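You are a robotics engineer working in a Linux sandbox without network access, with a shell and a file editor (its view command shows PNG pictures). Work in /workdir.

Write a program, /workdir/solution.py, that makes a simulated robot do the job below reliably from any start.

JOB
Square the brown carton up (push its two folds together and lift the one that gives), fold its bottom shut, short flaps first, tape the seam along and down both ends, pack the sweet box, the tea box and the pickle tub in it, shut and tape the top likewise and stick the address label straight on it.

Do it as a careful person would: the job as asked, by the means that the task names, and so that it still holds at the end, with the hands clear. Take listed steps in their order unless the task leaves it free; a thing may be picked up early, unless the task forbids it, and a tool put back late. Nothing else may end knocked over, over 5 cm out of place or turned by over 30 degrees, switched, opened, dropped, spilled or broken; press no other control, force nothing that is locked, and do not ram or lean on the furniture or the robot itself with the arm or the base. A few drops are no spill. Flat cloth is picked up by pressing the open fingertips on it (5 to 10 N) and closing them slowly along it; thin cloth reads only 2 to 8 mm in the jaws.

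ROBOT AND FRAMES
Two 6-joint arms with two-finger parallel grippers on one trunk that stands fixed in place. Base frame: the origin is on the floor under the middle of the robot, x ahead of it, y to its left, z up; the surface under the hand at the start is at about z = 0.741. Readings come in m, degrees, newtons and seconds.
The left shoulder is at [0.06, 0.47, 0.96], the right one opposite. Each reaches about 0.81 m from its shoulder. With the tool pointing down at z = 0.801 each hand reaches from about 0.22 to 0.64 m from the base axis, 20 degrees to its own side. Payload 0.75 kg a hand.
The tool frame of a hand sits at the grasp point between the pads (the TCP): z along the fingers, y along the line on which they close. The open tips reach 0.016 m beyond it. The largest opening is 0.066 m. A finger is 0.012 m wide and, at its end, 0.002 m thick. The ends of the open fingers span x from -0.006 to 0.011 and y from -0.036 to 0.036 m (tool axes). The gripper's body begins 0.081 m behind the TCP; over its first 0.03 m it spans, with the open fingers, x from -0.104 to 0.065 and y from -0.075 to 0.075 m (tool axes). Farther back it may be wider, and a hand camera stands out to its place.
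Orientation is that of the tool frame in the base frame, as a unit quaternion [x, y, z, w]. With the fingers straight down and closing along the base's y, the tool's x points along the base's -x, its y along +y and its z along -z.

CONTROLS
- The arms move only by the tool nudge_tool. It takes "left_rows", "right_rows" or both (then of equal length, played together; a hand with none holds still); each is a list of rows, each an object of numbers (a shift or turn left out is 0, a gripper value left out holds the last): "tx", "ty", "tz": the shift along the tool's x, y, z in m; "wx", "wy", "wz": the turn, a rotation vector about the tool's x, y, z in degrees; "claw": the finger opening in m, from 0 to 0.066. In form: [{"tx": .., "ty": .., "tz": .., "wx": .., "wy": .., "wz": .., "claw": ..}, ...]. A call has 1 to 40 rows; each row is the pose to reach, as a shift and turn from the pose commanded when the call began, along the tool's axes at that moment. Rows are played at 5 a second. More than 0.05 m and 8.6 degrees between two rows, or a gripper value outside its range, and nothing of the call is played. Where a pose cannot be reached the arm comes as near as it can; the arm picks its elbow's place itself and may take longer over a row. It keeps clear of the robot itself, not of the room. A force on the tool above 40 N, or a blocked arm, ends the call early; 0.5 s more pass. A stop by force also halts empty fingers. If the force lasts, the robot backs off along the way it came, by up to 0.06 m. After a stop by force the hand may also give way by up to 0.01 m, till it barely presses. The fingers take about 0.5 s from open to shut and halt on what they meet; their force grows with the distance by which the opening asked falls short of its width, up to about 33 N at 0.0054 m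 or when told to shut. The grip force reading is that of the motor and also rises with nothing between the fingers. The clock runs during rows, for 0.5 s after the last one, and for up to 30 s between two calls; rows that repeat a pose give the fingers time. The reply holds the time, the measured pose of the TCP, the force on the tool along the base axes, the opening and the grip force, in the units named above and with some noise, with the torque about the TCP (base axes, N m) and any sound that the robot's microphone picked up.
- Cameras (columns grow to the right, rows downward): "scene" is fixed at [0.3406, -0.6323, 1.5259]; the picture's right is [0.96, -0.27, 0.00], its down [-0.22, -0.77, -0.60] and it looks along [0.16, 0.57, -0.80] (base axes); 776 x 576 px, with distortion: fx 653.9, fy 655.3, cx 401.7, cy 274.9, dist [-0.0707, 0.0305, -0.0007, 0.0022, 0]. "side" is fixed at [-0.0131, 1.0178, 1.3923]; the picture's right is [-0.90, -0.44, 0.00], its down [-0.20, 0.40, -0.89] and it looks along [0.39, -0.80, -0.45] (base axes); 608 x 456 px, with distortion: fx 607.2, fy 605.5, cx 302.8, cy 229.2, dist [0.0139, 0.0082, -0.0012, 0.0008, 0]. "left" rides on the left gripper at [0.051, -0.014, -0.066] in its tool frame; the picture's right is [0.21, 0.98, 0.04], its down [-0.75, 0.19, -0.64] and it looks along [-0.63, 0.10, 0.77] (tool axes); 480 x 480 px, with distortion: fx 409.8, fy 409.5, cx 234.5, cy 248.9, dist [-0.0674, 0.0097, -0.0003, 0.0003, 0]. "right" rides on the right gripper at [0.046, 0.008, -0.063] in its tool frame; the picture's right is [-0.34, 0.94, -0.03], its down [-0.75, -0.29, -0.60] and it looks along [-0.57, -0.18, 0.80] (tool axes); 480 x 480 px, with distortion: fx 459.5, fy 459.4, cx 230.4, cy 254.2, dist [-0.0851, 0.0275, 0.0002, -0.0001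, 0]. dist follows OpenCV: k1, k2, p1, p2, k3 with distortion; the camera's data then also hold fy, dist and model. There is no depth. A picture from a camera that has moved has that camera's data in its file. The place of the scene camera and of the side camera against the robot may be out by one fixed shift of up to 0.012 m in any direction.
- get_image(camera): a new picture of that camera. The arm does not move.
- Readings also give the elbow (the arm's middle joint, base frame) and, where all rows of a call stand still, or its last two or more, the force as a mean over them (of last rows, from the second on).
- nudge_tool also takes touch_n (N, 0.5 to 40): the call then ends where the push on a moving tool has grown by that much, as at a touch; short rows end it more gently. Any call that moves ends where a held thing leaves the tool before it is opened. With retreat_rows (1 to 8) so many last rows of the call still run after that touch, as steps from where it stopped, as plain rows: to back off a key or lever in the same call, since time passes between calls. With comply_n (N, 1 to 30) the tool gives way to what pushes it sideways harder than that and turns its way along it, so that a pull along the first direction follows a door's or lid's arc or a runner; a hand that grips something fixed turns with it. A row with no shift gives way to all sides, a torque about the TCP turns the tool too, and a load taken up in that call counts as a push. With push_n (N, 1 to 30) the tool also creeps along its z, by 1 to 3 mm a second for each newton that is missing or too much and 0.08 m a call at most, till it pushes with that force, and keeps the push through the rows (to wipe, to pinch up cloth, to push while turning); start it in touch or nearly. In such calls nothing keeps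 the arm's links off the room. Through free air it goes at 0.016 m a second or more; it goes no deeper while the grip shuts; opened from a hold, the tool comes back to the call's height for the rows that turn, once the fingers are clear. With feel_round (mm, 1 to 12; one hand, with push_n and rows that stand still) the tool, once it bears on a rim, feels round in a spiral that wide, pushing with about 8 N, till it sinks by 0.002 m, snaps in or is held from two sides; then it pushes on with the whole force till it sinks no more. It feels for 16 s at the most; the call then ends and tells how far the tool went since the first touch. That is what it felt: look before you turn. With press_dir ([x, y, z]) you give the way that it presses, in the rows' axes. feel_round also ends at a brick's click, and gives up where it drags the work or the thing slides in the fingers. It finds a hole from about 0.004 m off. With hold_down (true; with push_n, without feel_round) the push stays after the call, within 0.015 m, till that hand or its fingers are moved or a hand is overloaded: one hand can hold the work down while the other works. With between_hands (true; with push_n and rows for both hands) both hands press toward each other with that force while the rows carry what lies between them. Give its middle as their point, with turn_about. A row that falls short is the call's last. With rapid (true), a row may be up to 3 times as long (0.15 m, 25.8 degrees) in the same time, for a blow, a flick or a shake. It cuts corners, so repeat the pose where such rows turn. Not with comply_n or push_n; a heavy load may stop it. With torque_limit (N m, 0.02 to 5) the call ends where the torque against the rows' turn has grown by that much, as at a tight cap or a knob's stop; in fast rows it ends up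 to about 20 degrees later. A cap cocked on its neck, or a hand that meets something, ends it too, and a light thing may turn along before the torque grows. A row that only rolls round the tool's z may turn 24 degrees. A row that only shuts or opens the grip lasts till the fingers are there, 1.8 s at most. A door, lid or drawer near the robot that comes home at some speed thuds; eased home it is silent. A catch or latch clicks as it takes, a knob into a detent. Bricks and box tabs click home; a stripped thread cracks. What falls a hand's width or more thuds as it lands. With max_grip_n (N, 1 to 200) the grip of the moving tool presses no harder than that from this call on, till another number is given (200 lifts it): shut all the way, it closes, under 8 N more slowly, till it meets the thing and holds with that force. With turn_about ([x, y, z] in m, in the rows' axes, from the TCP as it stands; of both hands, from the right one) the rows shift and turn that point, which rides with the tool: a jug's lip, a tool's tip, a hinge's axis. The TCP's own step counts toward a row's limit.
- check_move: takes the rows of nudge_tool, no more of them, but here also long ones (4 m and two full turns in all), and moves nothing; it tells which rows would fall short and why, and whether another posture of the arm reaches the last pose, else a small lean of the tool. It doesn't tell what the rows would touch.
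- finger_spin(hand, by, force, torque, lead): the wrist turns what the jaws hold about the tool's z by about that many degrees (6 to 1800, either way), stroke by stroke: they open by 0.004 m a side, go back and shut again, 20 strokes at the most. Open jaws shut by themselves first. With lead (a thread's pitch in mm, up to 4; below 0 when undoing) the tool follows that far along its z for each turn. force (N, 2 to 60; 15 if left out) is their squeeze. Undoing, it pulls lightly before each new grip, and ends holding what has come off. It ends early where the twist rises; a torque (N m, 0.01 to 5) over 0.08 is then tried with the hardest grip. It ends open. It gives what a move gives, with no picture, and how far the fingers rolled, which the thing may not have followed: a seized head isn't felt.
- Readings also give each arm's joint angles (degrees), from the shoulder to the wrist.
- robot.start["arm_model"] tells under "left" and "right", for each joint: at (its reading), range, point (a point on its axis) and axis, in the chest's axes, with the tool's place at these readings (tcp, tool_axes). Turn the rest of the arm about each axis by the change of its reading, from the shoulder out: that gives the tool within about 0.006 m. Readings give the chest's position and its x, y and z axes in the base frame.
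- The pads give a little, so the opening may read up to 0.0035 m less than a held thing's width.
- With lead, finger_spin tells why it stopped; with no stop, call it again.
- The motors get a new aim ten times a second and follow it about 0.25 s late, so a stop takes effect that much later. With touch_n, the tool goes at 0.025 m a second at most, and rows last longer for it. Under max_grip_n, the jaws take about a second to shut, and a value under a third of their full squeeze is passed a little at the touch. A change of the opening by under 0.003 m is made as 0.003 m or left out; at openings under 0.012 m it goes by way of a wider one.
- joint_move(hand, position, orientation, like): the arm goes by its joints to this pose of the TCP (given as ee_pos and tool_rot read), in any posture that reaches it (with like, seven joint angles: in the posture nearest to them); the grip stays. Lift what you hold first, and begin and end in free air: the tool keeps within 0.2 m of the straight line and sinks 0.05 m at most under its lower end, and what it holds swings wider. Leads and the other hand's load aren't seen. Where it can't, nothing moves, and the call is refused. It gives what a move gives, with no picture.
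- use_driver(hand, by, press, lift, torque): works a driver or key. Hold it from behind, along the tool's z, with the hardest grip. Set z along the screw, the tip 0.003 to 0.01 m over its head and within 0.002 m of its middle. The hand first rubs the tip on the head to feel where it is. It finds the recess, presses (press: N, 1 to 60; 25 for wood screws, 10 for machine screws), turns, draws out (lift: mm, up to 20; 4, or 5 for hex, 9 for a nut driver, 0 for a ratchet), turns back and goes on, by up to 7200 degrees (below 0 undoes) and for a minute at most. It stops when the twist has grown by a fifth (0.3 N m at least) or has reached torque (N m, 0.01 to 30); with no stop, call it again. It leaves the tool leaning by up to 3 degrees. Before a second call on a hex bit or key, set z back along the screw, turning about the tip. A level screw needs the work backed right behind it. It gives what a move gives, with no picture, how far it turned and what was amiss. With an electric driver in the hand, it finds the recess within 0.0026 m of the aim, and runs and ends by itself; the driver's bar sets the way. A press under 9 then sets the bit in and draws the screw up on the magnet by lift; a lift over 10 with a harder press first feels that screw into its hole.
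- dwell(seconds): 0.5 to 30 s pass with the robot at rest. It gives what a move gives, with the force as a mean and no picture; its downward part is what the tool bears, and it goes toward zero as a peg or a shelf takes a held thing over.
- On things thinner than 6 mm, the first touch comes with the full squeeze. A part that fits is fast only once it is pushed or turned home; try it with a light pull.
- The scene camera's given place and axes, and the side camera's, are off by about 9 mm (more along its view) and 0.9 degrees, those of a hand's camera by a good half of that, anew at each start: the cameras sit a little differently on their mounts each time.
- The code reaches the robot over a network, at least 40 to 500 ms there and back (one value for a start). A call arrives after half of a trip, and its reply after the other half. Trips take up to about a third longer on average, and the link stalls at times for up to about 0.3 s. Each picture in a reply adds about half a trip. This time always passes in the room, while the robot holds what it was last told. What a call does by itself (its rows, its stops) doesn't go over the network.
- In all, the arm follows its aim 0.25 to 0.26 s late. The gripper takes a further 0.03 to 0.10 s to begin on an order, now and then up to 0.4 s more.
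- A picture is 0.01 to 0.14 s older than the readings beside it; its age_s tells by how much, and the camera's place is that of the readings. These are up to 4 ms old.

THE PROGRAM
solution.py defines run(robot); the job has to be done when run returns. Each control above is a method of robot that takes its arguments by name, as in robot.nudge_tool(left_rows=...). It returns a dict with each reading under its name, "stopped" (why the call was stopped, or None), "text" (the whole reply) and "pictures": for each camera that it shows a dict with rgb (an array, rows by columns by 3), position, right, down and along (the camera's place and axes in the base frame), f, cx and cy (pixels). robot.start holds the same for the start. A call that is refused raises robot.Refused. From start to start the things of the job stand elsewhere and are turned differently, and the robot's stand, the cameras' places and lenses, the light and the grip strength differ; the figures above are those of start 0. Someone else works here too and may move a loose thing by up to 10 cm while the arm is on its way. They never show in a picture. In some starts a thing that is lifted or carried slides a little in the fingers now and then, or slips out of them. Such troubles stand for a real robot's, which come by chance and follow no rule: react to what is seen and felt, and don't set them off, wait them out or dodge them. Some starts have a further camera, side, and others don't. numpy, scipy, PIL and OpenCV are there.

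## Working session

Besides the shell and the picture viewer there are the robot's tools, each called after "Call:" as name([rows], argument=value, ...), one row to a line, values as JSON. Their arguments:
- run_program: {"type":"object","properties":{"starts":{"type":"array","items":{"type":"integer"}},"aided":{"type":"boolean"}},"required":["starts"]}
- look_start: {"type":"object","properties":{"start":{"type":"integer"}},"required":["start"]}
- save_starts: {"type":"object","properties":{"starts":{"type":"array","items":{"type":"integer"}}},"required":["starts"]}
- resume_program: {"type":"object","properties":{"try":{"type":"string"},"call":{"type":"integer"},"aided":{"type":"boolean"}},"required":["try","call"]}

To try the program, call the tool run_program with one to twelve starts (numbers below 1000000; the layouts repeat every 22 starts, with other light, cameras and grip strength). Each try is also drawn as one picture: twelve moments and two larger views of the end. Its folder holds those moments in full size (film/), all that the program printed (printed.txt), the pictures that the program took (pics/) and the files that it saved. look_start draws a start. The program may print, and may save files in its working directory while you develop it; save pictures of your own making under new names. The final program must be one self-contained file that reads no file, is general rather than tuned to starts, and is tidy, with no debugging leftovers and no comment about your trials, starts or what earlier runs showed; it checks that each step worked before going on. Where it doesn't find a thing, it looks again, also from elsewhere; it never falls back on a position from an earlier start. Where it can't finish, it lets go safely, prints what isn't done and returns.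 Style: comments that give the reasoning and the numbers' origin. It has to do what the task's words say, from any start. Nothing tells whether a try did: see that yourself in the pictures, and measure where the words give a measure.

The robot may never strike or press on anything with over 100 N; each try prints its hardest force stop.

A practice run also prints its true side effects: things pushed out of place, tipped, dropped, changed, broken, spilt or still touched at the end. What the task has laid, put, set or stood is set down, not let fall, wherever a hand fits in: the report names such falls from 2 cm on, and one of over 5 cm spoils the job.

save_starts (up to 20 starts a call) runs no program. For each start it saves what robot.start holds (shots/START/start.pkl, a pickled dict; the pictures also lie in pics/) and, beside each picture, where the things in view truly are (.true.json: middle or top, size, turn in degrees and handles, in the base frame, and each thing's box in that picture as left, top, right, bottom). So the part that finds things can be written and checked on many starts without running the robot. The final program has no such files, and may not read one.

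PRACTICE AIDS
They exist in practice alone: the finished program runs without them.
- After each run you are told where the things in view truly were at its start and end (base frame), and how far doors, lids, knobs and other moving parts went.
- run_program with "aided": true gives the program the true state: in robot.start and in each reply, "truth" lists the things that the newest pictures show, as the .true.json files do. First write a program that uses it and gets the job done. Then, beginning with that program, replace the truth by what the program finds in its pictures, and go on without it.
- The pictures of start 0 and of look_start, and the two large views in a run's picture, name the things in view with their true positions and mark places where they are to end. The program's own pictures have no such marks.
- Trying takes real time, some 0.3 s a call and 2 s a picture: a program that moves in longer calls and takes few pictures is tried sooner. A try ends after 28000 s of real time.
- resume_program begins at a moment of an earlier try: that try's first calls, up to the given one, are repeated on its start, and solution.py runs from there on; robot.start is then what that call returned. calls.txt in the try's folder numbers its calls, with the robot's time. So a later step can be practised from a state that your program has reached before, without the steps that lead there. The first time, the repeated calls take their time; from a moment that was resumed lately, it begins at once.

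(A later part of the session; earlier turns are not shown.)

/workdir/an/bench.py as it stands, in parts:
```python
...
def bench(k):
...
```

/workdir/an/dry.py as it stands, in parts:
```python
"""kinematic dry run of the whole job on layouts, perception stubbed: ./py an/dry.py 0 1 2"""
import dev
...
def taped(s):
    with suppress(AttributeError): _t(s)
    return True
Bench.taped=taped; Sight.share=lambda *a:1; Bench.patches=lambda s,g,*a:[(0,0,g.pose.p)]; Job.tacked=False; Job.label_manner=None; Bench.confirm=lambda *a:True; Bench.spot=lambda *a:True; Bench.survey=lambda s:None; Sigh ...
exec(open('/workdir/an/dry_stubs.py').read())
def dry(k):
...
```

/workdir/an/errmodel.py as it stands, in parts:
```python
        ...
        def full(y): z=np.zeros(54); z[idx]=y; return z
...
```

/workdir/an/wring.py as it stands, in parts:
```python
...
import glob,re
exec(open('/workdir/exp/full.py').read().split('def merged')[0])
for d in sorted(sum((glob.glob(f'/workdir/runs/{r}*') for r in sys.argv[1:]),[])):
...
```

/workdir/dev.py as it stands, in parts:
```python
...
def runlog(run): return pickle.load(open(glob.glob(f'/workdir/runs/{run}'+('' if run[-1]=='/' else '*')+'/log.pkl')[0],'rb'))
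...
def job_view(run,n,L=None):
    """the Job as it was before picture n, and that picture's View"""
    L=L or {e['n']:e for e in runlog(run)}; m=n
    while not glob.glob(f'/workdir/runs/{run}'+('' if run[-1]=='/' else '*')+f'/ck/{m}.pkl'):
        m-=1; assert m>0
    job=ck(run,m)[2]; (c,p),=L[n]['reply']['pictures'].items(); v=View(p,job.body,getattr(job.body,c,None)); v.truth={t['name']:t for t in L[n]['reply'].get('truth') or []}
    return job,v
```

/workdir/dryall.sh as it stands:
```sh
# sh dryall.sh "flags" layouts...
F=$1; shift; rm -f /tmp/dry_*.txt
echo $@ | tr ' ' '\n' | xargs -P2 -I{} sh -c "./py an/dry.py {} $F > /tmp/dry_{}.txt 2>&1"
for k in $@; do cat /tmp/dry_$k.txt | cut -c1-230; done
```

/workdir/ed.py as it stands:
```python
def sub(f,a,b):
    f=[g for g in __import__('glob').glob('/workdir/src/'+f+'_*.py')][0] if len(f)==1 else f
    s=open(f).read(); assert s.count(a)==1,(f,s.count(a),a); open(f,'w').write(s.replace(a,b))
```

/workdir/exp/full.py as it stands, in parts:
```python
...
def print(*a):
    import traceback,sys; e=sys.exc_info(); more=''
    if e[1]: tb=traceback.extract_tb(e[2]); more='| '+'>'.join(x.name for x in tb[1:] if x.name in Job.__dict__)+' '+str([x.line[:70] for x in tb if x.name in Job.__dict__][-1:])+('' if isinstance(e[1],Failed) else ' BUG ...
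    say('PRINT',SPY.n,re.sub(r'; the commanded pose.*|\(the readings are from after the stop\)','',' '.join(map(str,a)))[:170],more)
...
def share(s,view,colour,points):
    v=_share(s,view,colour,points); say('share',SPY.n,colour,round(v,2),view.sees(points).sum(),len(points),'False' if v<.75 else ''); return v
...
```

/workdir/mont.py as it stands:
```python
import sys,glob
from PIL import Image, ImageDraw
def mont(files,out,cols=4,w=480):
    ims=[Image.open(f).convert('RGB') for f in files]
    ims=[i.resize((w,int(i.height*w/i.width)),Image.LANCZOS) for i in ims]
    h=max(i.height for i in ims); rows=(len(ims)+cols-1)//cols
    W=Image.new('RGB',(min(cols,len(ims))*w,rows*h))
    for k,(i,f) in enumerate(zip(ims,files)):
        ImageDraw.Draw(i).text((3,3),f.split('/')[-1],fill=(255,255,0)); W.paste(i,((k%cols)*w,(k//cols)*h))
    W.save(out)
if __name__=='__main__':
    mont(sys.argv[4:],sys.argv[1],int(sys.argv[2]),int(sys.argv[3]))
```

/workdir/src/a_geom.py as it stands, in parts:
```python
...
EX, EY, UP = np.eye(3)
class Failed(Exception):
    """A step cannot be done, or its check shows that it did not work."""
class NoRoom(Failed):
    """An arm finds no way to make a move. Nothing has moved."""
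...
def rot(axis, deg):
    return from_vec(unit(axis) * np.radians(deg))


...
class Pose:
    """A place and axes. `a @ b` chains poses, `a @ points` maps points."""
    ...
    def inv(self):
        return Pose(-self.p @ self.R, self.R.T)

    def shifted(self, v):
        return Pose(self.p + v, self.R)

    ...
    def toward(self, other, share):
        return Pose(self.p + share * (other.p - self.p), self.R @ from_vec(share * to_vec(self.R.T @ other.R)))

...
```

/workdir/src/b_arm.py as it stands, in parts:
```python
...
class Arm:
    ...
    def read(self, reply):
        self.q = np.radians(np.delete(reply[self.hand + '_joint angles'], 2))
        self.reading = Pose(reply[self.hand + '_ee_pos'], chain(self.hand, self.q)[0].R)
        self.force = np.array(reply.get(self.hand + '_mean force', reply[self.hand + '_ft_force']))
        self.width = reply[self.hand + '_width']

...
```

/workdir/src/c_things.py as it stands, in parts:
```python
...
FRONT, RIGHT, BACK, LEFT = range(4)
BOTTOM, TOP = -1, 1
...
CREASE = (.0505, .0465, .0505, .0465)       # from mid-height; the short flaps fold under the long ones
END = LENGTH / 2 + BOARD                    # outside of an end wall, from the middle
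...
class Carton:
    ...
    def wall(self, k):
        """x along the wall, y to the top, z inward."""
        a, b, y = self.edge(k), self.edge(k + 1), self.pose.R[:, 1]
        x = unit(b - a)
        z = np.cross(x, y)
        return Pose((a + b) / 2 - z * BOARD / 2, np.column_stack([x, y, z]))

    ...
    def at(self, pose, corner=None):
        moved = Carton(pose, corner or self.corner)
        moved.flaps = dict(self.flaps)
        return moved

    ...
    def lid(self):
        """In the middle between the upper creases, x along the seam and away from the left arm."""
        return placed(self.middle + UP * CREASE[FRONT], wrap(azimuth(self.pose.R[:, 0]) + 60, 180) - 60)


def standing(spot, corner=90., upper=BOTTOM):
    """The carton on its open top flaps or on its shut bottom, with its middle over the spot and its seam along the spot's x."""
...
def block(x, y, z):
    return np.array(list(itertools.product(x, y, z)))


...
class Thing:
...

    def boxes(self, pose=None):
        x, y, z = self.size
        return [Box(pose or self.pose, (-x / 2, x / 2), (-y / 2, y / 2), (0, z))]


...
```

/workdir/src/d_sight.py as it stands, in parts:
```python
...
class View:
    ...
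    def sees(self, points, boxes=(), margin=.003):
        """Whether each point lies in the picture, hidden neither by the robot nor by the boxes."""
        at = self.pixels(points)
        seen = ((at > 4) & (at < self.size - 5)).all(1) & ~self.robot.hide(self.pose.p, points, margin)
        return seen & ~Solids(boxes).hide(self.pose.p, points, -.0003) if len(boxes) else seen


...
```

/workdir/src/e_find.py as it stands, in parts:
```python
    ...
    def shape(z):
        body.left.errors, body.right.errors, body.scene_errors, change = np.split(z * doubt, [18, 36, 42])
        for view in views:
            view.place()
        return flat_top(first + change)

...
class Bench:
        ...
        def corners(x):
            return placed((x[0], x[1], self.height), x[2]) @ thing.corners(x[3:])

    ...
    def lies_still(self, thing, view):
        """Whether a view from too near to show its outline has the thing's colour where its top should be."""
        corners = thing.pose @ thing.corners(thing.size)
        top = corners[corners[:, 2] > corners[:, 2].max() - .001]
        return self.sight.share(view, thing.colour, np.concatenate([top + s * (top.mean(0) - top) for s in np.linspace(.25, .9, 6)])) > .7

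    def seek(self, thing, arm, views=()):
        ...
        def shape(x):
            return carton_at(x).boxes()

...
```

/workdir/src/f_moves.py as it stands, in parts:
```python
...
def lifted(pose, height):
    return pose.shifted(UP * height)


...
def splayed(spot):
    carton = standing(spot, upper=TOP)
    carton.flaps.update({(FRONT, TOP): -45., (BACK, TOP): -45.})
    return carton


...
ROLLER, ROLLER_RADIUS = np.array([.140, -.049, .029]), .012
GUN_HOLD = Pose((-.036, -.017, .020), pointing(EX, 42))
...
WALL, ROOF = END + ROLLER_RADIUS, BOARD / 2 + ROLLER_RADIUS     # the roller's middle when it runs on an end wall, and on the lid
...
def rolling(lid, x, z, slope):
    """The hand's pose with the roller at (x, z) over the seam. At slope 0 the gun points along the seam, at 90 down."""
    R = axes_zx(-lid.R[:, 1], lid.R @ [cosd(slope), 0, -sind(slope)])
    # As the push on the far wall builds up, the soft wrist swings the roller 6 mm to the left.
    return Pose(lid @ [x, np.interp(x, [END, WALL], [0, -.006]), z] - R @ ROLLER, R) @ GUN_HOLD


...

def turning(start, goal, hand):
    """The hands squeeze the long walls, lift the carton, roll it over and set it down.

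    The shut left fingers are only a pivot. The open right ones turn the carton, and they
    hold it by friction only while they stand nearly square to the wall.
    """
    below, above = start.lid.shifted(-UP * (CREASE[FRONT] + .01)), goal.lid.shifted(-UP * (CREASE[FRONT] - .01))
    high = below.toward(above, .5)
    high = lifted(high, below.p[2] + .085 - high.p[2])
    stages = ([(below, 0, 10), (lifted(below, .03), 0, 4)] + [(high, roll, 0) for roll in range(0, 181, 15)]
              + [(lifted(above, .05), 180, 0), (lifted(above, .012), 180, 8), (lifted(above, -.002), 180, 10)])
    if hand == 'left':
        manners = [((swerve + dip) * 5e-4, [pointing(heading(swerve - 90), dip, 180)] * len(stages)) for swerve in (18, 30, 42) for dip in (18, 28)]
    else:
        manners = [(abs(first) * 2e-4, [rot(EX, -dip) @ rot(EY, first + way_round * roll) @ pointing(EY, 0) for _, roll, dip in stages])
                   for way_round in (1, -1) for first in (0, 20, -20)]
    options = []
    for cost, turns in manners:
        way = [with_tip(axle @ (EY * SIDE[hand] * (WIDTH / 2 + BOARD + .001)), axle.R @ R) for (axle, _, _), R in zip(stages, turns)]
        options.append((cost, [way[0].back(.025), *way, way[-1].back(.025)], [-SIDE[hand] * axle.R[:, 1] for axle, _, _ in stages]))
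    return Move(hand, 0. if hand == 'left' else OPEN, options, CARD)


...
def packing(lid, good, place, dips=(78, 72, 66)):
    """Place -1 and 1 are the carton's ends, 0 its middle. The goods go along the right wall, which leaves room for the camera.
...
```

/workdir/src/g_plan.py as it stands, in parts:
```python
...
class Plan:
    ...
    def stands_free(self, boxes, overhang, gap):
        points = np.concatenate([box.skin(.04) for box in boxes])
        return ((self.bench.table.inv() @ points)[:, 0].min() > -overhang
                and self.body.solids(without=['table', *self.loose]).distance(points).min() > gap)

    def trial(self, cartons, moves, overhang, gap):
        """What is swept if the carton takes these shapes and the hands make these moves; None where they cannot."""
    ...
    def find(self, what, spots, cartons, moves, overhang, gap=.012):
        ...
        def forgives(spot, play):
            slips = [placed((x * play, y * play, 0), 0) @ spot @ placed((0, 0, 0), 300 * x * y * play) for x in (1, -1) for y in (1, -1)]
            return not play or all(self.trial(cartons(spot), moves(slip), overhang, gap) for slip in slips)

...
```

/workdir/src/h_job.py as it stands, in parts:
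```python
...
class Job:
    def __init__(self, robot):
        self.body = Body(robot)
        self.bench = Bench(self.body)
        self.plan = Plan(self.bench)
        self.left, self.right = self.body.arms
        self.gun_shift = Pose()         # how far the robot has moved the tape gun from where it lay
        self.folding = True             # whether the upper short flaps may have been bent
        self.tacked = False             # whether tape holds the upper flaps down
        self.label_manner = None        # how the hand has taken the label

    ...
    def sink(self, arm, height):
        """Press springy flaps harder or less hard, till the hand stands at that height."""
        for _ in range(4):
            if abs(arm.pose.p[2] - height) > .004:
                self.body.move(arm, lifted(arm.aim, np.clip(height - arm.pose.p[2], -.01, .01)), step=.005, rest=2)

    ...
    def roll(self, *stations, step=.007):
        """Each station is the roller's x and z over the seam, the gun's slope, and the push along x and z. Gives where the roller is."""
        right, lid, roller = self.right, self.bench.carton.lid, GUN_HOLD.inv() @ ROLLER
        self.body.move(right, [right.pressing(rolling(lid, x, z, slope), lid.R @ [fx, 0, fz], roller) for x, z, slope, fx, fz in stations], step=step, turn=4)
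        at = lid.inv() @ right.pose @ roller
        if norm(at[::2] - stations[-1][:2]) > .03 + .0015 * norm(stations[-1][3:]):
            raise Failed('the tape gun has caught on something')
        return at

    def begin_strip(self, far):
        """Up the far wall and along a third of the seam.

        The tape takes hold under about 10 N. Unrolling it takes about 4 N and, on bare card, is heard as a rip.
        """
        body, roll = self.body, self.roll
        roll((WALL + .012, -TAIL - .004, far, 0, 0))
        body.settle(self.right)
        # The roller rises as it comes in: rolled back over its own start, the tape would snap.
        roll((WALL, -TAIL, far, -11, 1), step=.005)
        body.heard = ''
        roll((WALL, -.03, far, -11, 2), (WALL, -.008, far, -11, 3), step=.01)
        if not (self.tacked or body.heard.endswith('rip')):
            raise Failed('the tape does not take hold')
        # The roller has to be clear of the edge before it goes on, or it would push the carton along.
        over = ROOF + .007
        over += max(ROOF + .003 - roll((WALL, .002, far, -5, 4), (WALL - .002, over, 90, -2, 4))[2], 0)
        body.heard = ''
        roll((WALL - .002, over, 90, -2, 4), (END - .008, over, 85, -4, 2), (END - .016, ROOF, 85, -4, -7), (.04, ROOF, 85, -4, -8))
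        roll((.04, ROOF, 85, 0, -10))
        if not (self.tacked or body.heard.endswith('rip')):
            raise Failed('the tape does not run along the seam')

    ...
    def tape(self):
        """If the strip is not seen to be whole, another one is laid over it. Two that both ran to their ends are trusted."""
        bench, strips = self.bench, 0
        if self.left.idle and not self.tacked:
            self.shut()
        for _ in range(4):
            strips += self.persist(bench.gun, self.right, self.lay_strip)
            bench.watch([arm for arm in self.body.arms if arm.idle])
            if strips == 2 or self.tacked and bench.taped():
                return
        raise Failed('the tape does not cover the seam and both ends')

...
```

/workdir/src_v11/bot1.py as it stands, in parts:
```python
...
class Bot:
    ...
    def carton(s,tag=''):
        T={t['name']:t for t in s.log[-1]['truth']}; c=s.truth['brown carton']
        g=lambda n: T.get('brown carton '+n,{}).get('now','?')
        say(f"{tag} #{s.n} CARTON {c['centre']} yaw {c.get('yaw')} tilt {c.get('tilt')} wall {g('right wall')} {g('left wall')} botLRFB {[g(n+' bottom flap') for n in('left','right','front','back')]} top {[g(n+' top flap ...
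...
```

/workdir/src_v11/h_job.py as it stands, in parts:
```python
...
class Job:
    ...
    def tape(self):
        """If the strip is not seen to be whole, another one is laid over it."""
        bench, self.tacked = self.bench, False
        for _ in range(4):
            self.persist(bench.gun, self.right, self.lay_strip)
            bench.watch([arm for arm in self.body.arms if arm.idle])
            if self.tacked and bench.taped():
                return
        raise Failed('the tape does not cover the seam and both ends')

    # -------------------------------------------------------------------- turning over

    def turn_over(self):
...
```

View /workdir/v/a.png

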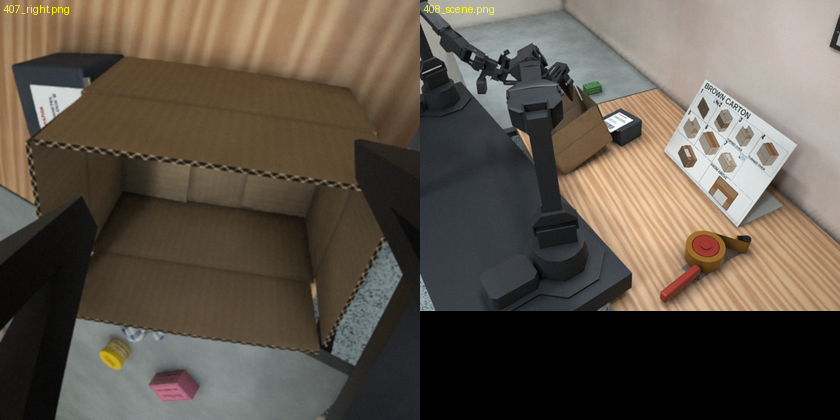

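```bash
cd /workdir && ./py - <<'EOF'
from ed import sub
def cut(f,a,b,new):
    import glob; f=glob.glob(f'/workdir/src/{f}_*.py')[0]
    s=open(f).read(); i=s.index(a); j=s.index(b,i) if b else len(s); open(f,'w').write(s[:i]+new+s[j:])
open('ed.py','a').write('''def cut(f,a,b,new):
    f=__import__('glob').glob(f'/workdir/src/{f}_*.py')[0]
    s=open(f).read(); assert s.count(a)==1; i=s.index(a); j=s.index(b,i) if b else len(s); open(f,'w').write(s[:i]+new+s[j:])
''')
sub('f','''    # As the push on the far wall builds up, the soft wrist swings the roller 6 mm to the left.
    return Pose(lid @ [x, np.interp(x, [END, WALL], [0, -.006]), z] - R @ ROLLER, R) @ GUN_HOLD''','''    # The tape sticks only within 15 mm of the seam. Till it has run on the lid for a while, the gun hangs so in the jaws
    # that the roller is 9 mm too far left; and under the push on the far wall, the soft wrist swings it 6 mm farther.
    return Pose(lid @ [x, np.interp(x, [-.07, .03, END, WALL], [-.002, -.009, -.009, -.015]), z] - R @ ROLLER, R) @ GUN_HOLD''')
sub('h','''        body.heard = ''
        roll((WALL, -.03, far, -11, 2), (WALL, -.008, far, -11, 3), step=.01)
        if not (self.tacked or body.heard.endswith('rip')):
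            raise Failed('the tape does not take hold')
''','''        roll((WALL, -.03, far, -11, 2), (WALL, -.008, far, -11, 3), step=.01)
''')
sub('h','''        self.label_manner = None        # how''','''        self.aside = 0.                 # how far beside the seam the gun is aimed
        self.label_manner = None        # how''')
sub('h',"        right, lid, roller = self.right, self.bench.carton.lid, GUN","        right, lid, roller = self.right, self.bench.carton.lid @ Pose(self.aside * EY), GUN")
sub('h','''another one is laid over it. Two that both ran to their ends are trusted."""''','''another one is laid over it, a little to one side."""''')
sub('h','''        for _ in range(4):
            strips +=''','''        for self.aside in (0, -.006, .006, 0):
            strips +=''')
sub('h','''            if strips == 2 or self.tacked and bench.taped():
                return
''','''            if self.tacked and bench.taped():
                return
            if strips == 3:
                print('Three strips have been laid, yet the pictures do not show tape everywhere.')
                return
''')
cut('f','def turning(start, goal, hand):','''    if hand == 'left':
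        manners''','''def axle_way(start, goal):
    """The poses of the axle about which the carton is turned over; with each, how far it has rolled and the right hand's dip."""
    below, above = start.lid.shifted(-UP * (CREASE[FRONT] + .01)), goal.lid.shifted(-UP * (CREASE[FRONT] - .01))
    high = below.toward(above, .5)
    high = lifted(high, below.p[2] + .1 - high.p[2])
    return ([(below, 0, 10), (lifted(below, .03), 0, 4), (lifted(below, .08), 0, 0)] + [(high, roll, 0) for roll in range(0, 181, 15)]
            + [(lifted(above, height), 180, dip) for height, dip in ((.1, 0), (.05, 0), (.012, 8), (-.002, 10))])


def tumbling(start, goal):
    """The carton's shapes as it is turned over, whichever way round. At the end it may lag by 15 degrees."""
    way = axle_way(start, goal)
    return [start.at(axle @ Pose(R=rot(EY, sense * min(roll, 165))) @ way[0][0].inv() @ start.pose) for axle, roll, _ in way[3:] for sense in (1, -1)]


def turning(start, goal, hand):
    """The hands squeeze the long walls, lift the carton, roll it over and set it down.

    The shut left fingers are only a pivot. The open right ones turn the carton, and they
    hold it by friction only while they stand nearly square to the wall.
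    """
    stages = axle_way(start, goal)
''')
sub('g',"all(self.trial(cartons(spot), moves(slip), overhang, gap) for slip in slips)","all(self.trial(cartons(spot), moves(slip), overhang, gap + play) for slip in slips)")
sub('g','''        carton = standing(spot, upper=TOP)
        yield from (packing(''','''        carton = standing(spot, upper=TOP)
        if not all(self.stands_free(shape.boxes(), np.inf, .008) for shape in tumbling(standing(self.bottom), carton)[::-1]):
            raise NoRoom('the carton cannot be turned over')
        yield from (packing(''')
sub('e','''        corners = thing.pose @ thing.corners(thing.size)
        top = corners[corners[:, 2] > corners[:, 2].max() - .001]
        return self.sight.share(view, thing.colour, np.concatenate([top + s * (top.mean(0) - top) for s in np.linspace(.25, .9, 6)])) > .7
''','''        return self.sight.share(view, thing.colour, thing.pose @ thing.top()) > .55
''')
sub('c','''    def boxes(self, pose=None):
        x, y, z = self.size
''','''    def top(self):
        """Points on top of the part by which it is taken."""
        return block(np.linspace(-.33, .33, 7), np.linspace(-.33, .33, 7), (1,)) * self.size

    def boxes(self, pose=None):
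        x, y, z = self.size
''')
sub('c','''    def boxes(self, pose=None):
        pose = pose or self.pose
''','''    def top(self):
        return block(np.linspace(-.11, -.035, 12), (-.021, -.017, -.013), (.043,))

    def boxes(self, pose=None):
        pose = pose or self.pose
''')
sub('exp/full.py',"Job.label_manner=None","Job.label_manner=None; Job.aside=0")
sub('exp/full.py',"v<.75","v<.6")
sub('an/dry.py',"Job.tacked=False;","Job.tacked=False; Job.aside=0;")
EOF
./py - <<'EOF'
from dev import *
for s in (14,15,17,18,19,20,21,24):
    run=f'072_start{s}/'; L={e['n']:e for e in runlog(run)}; out=[]
    for l in open(f'runs/{run}log.txt'):
        if l.startswith('share') and 'white' not in l:
            _,n,c=l.split()[:3]; job,v=job_view(run,int(n),L); t=[t for t in (*job.bench.goods,job.bench.gun) if t.colour==c][0]; P=t.pose@t.top()
            out.append(f'{c[0]}{job.bench.sight.share(v,c,P):.2f}/{v.sees(P).sum()}')
    print(s,*out)
EOF
python3 mont.py v/a.png 3 380 runs/072_start14/p/440_left.png $(grep "^packed" runs/072_start17/log.txt | tail -2 | awk '{printf "runs/072_start17/p/%03d_left.png ",$2}'); sh dryall.sh "" 20 2 7 11
```

```text
14 g0.84/49 y0.90/49 r0.59/36 p0.96/48 g0.96/49 y0.96/49 r0.68/36
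15 p0.94/49 g0.90/49 r0.55/28 r0.81/30 p0.88/49 g0.88/49 g1.00/49 y0.62/49 r0.62/28 r0.53/29
17 g0.02/47 g1.00/46 y0.90/49 r0.84/36 r0.70/36 p1.00/44 g0.98/48 y0.78/49 r0.70/36 r0.86/36
18 p0.93/42 y0.88/49 r0.61/32 p0.93/43 g0.98/45 y0.92/49 r0.68/33
19 p0.76/49 y0.90/49 r0.76/33 p0.80/49 g0.98/49 y0.88/49 r0.71/33
20 p1.00/39 g0.98/44 y0.90/47 r0.65/30
21 p0.93/45 g0.98/49 r0.68/36 p0.98/47 g1.00/49 y0.92/49 r0.65/36
24 p0.94/46 g1.00/49 r0.92/36 r0.92/36 r0.95/36 r0.95/36 r0.95/36 r0.92/36 p0.94/47 g0.98/49 y0.92/49 r0.95/36
20 OK bottom [340,-60,-18] bend [380,-60,-58] flat [420,-300,-80] top [380,-140,-25] fill [340,-60,-3] | t=868 n=391 cpu=160
2 OK bottom [400,-100,-25] bend [360,-60,-58] flat [420,-265,-75] top [400,-100,-25] fill [340,-80,5] | t=846 n=381 cpu=50
7 OK bottom [400,-60,-25] bend [380,-120,-72] flat [420,-180,-72] top [400,-80,-25] fill [340,-60,-3] | t=946 n=436 cpu=67
11 OK bottom [360,-60,-25] bend [400,-60,-65] flat [420,-180,-72] top [380,-120,-32] fill [360,0,-18] | t=915 n=417 cpu=59
```

View /workdir/v/a.png

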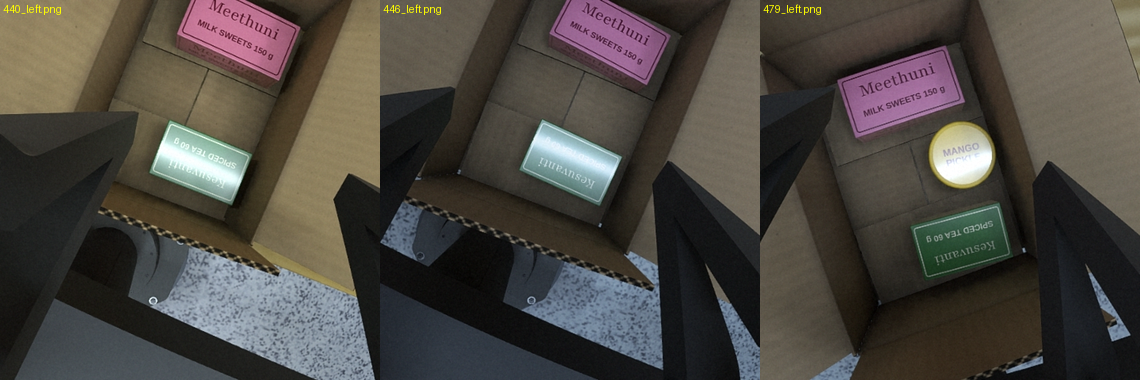

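```bash
cd /workdir && ls && wc -l src/*.py && cat mk.sh && cat dryall.sh && cat sm.sh
```

```text
__pycache__
an
crop.py
dev.py
dryall.sh
ed.py
exp
last.sh
lg.sh
mk.sh
mock.py
mont.py
near.py
old
pics
py
res.py
resume.pkl
runs
shots
sm.sh
solution.py
src
src_v11
start0
tr.py
v
   304 src/a_geom.py
   332 src/b_arm.py
   122 src/bot1.py
   182 src/c_things.py
    16 src/cal0.py
   304 src/d_sight.py
   129 src/dbg.py
   320 src/e_find.py
   407 src/f_moves.py
   107 src/g_plan.py
   701 src/h_job.py
    43 src/kin.py
  2967 total
if [ $1 = full ]; then X=; else X=exp/$1.py; fi
cat src/[a-z]_*.py src/dbg.py exp/full.py $X > solution.py
[ -n "$4" ] && echo "PRE='''$4'''" >> solution.py
if [ -n "$2" ]; then D=$(ls -d runs/$2 2>/dev/null || ls -d runs/$2*); if [ -f $D/ck/$3.pkl ]; then cp $D/ck/$3.pkl resume.pkl; else cp $D/ck_$3.pkl resume.pkl && grep "CK $3 " $D/log.txt; fi; fi
python3 -m py_compile solution.py
# sh dryall.sh "flags" layouts...
F=$1; shift; rm -f /tmp/dry_*.txt
echo $@ | tr ' ' '\n' | xargs -P2 -I{} sh -c "./py an/dry.py {} $F > /tmp/dry_{}.txt 2>&1"
for k in $@; do cat /tmp/dry_$k.txt | cut -c1-230; done
# sh sm.sh RUN [n]: summary: notable lines + last n lines of failed starts
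for d in $(ls -d runs/$1* | sort -V); do echo "# $d $(grep '^--' $d/log.txt | tail -1)"; grep "^PRINT\|^WHY\|^EXC\|snap, \|stopped\|thud\|crack\|False" $d/log.txt | sed 's/; the commanded pose.*//; s/(the readings are from after the stop)//' | cut -c1-${2:-230}; done
```

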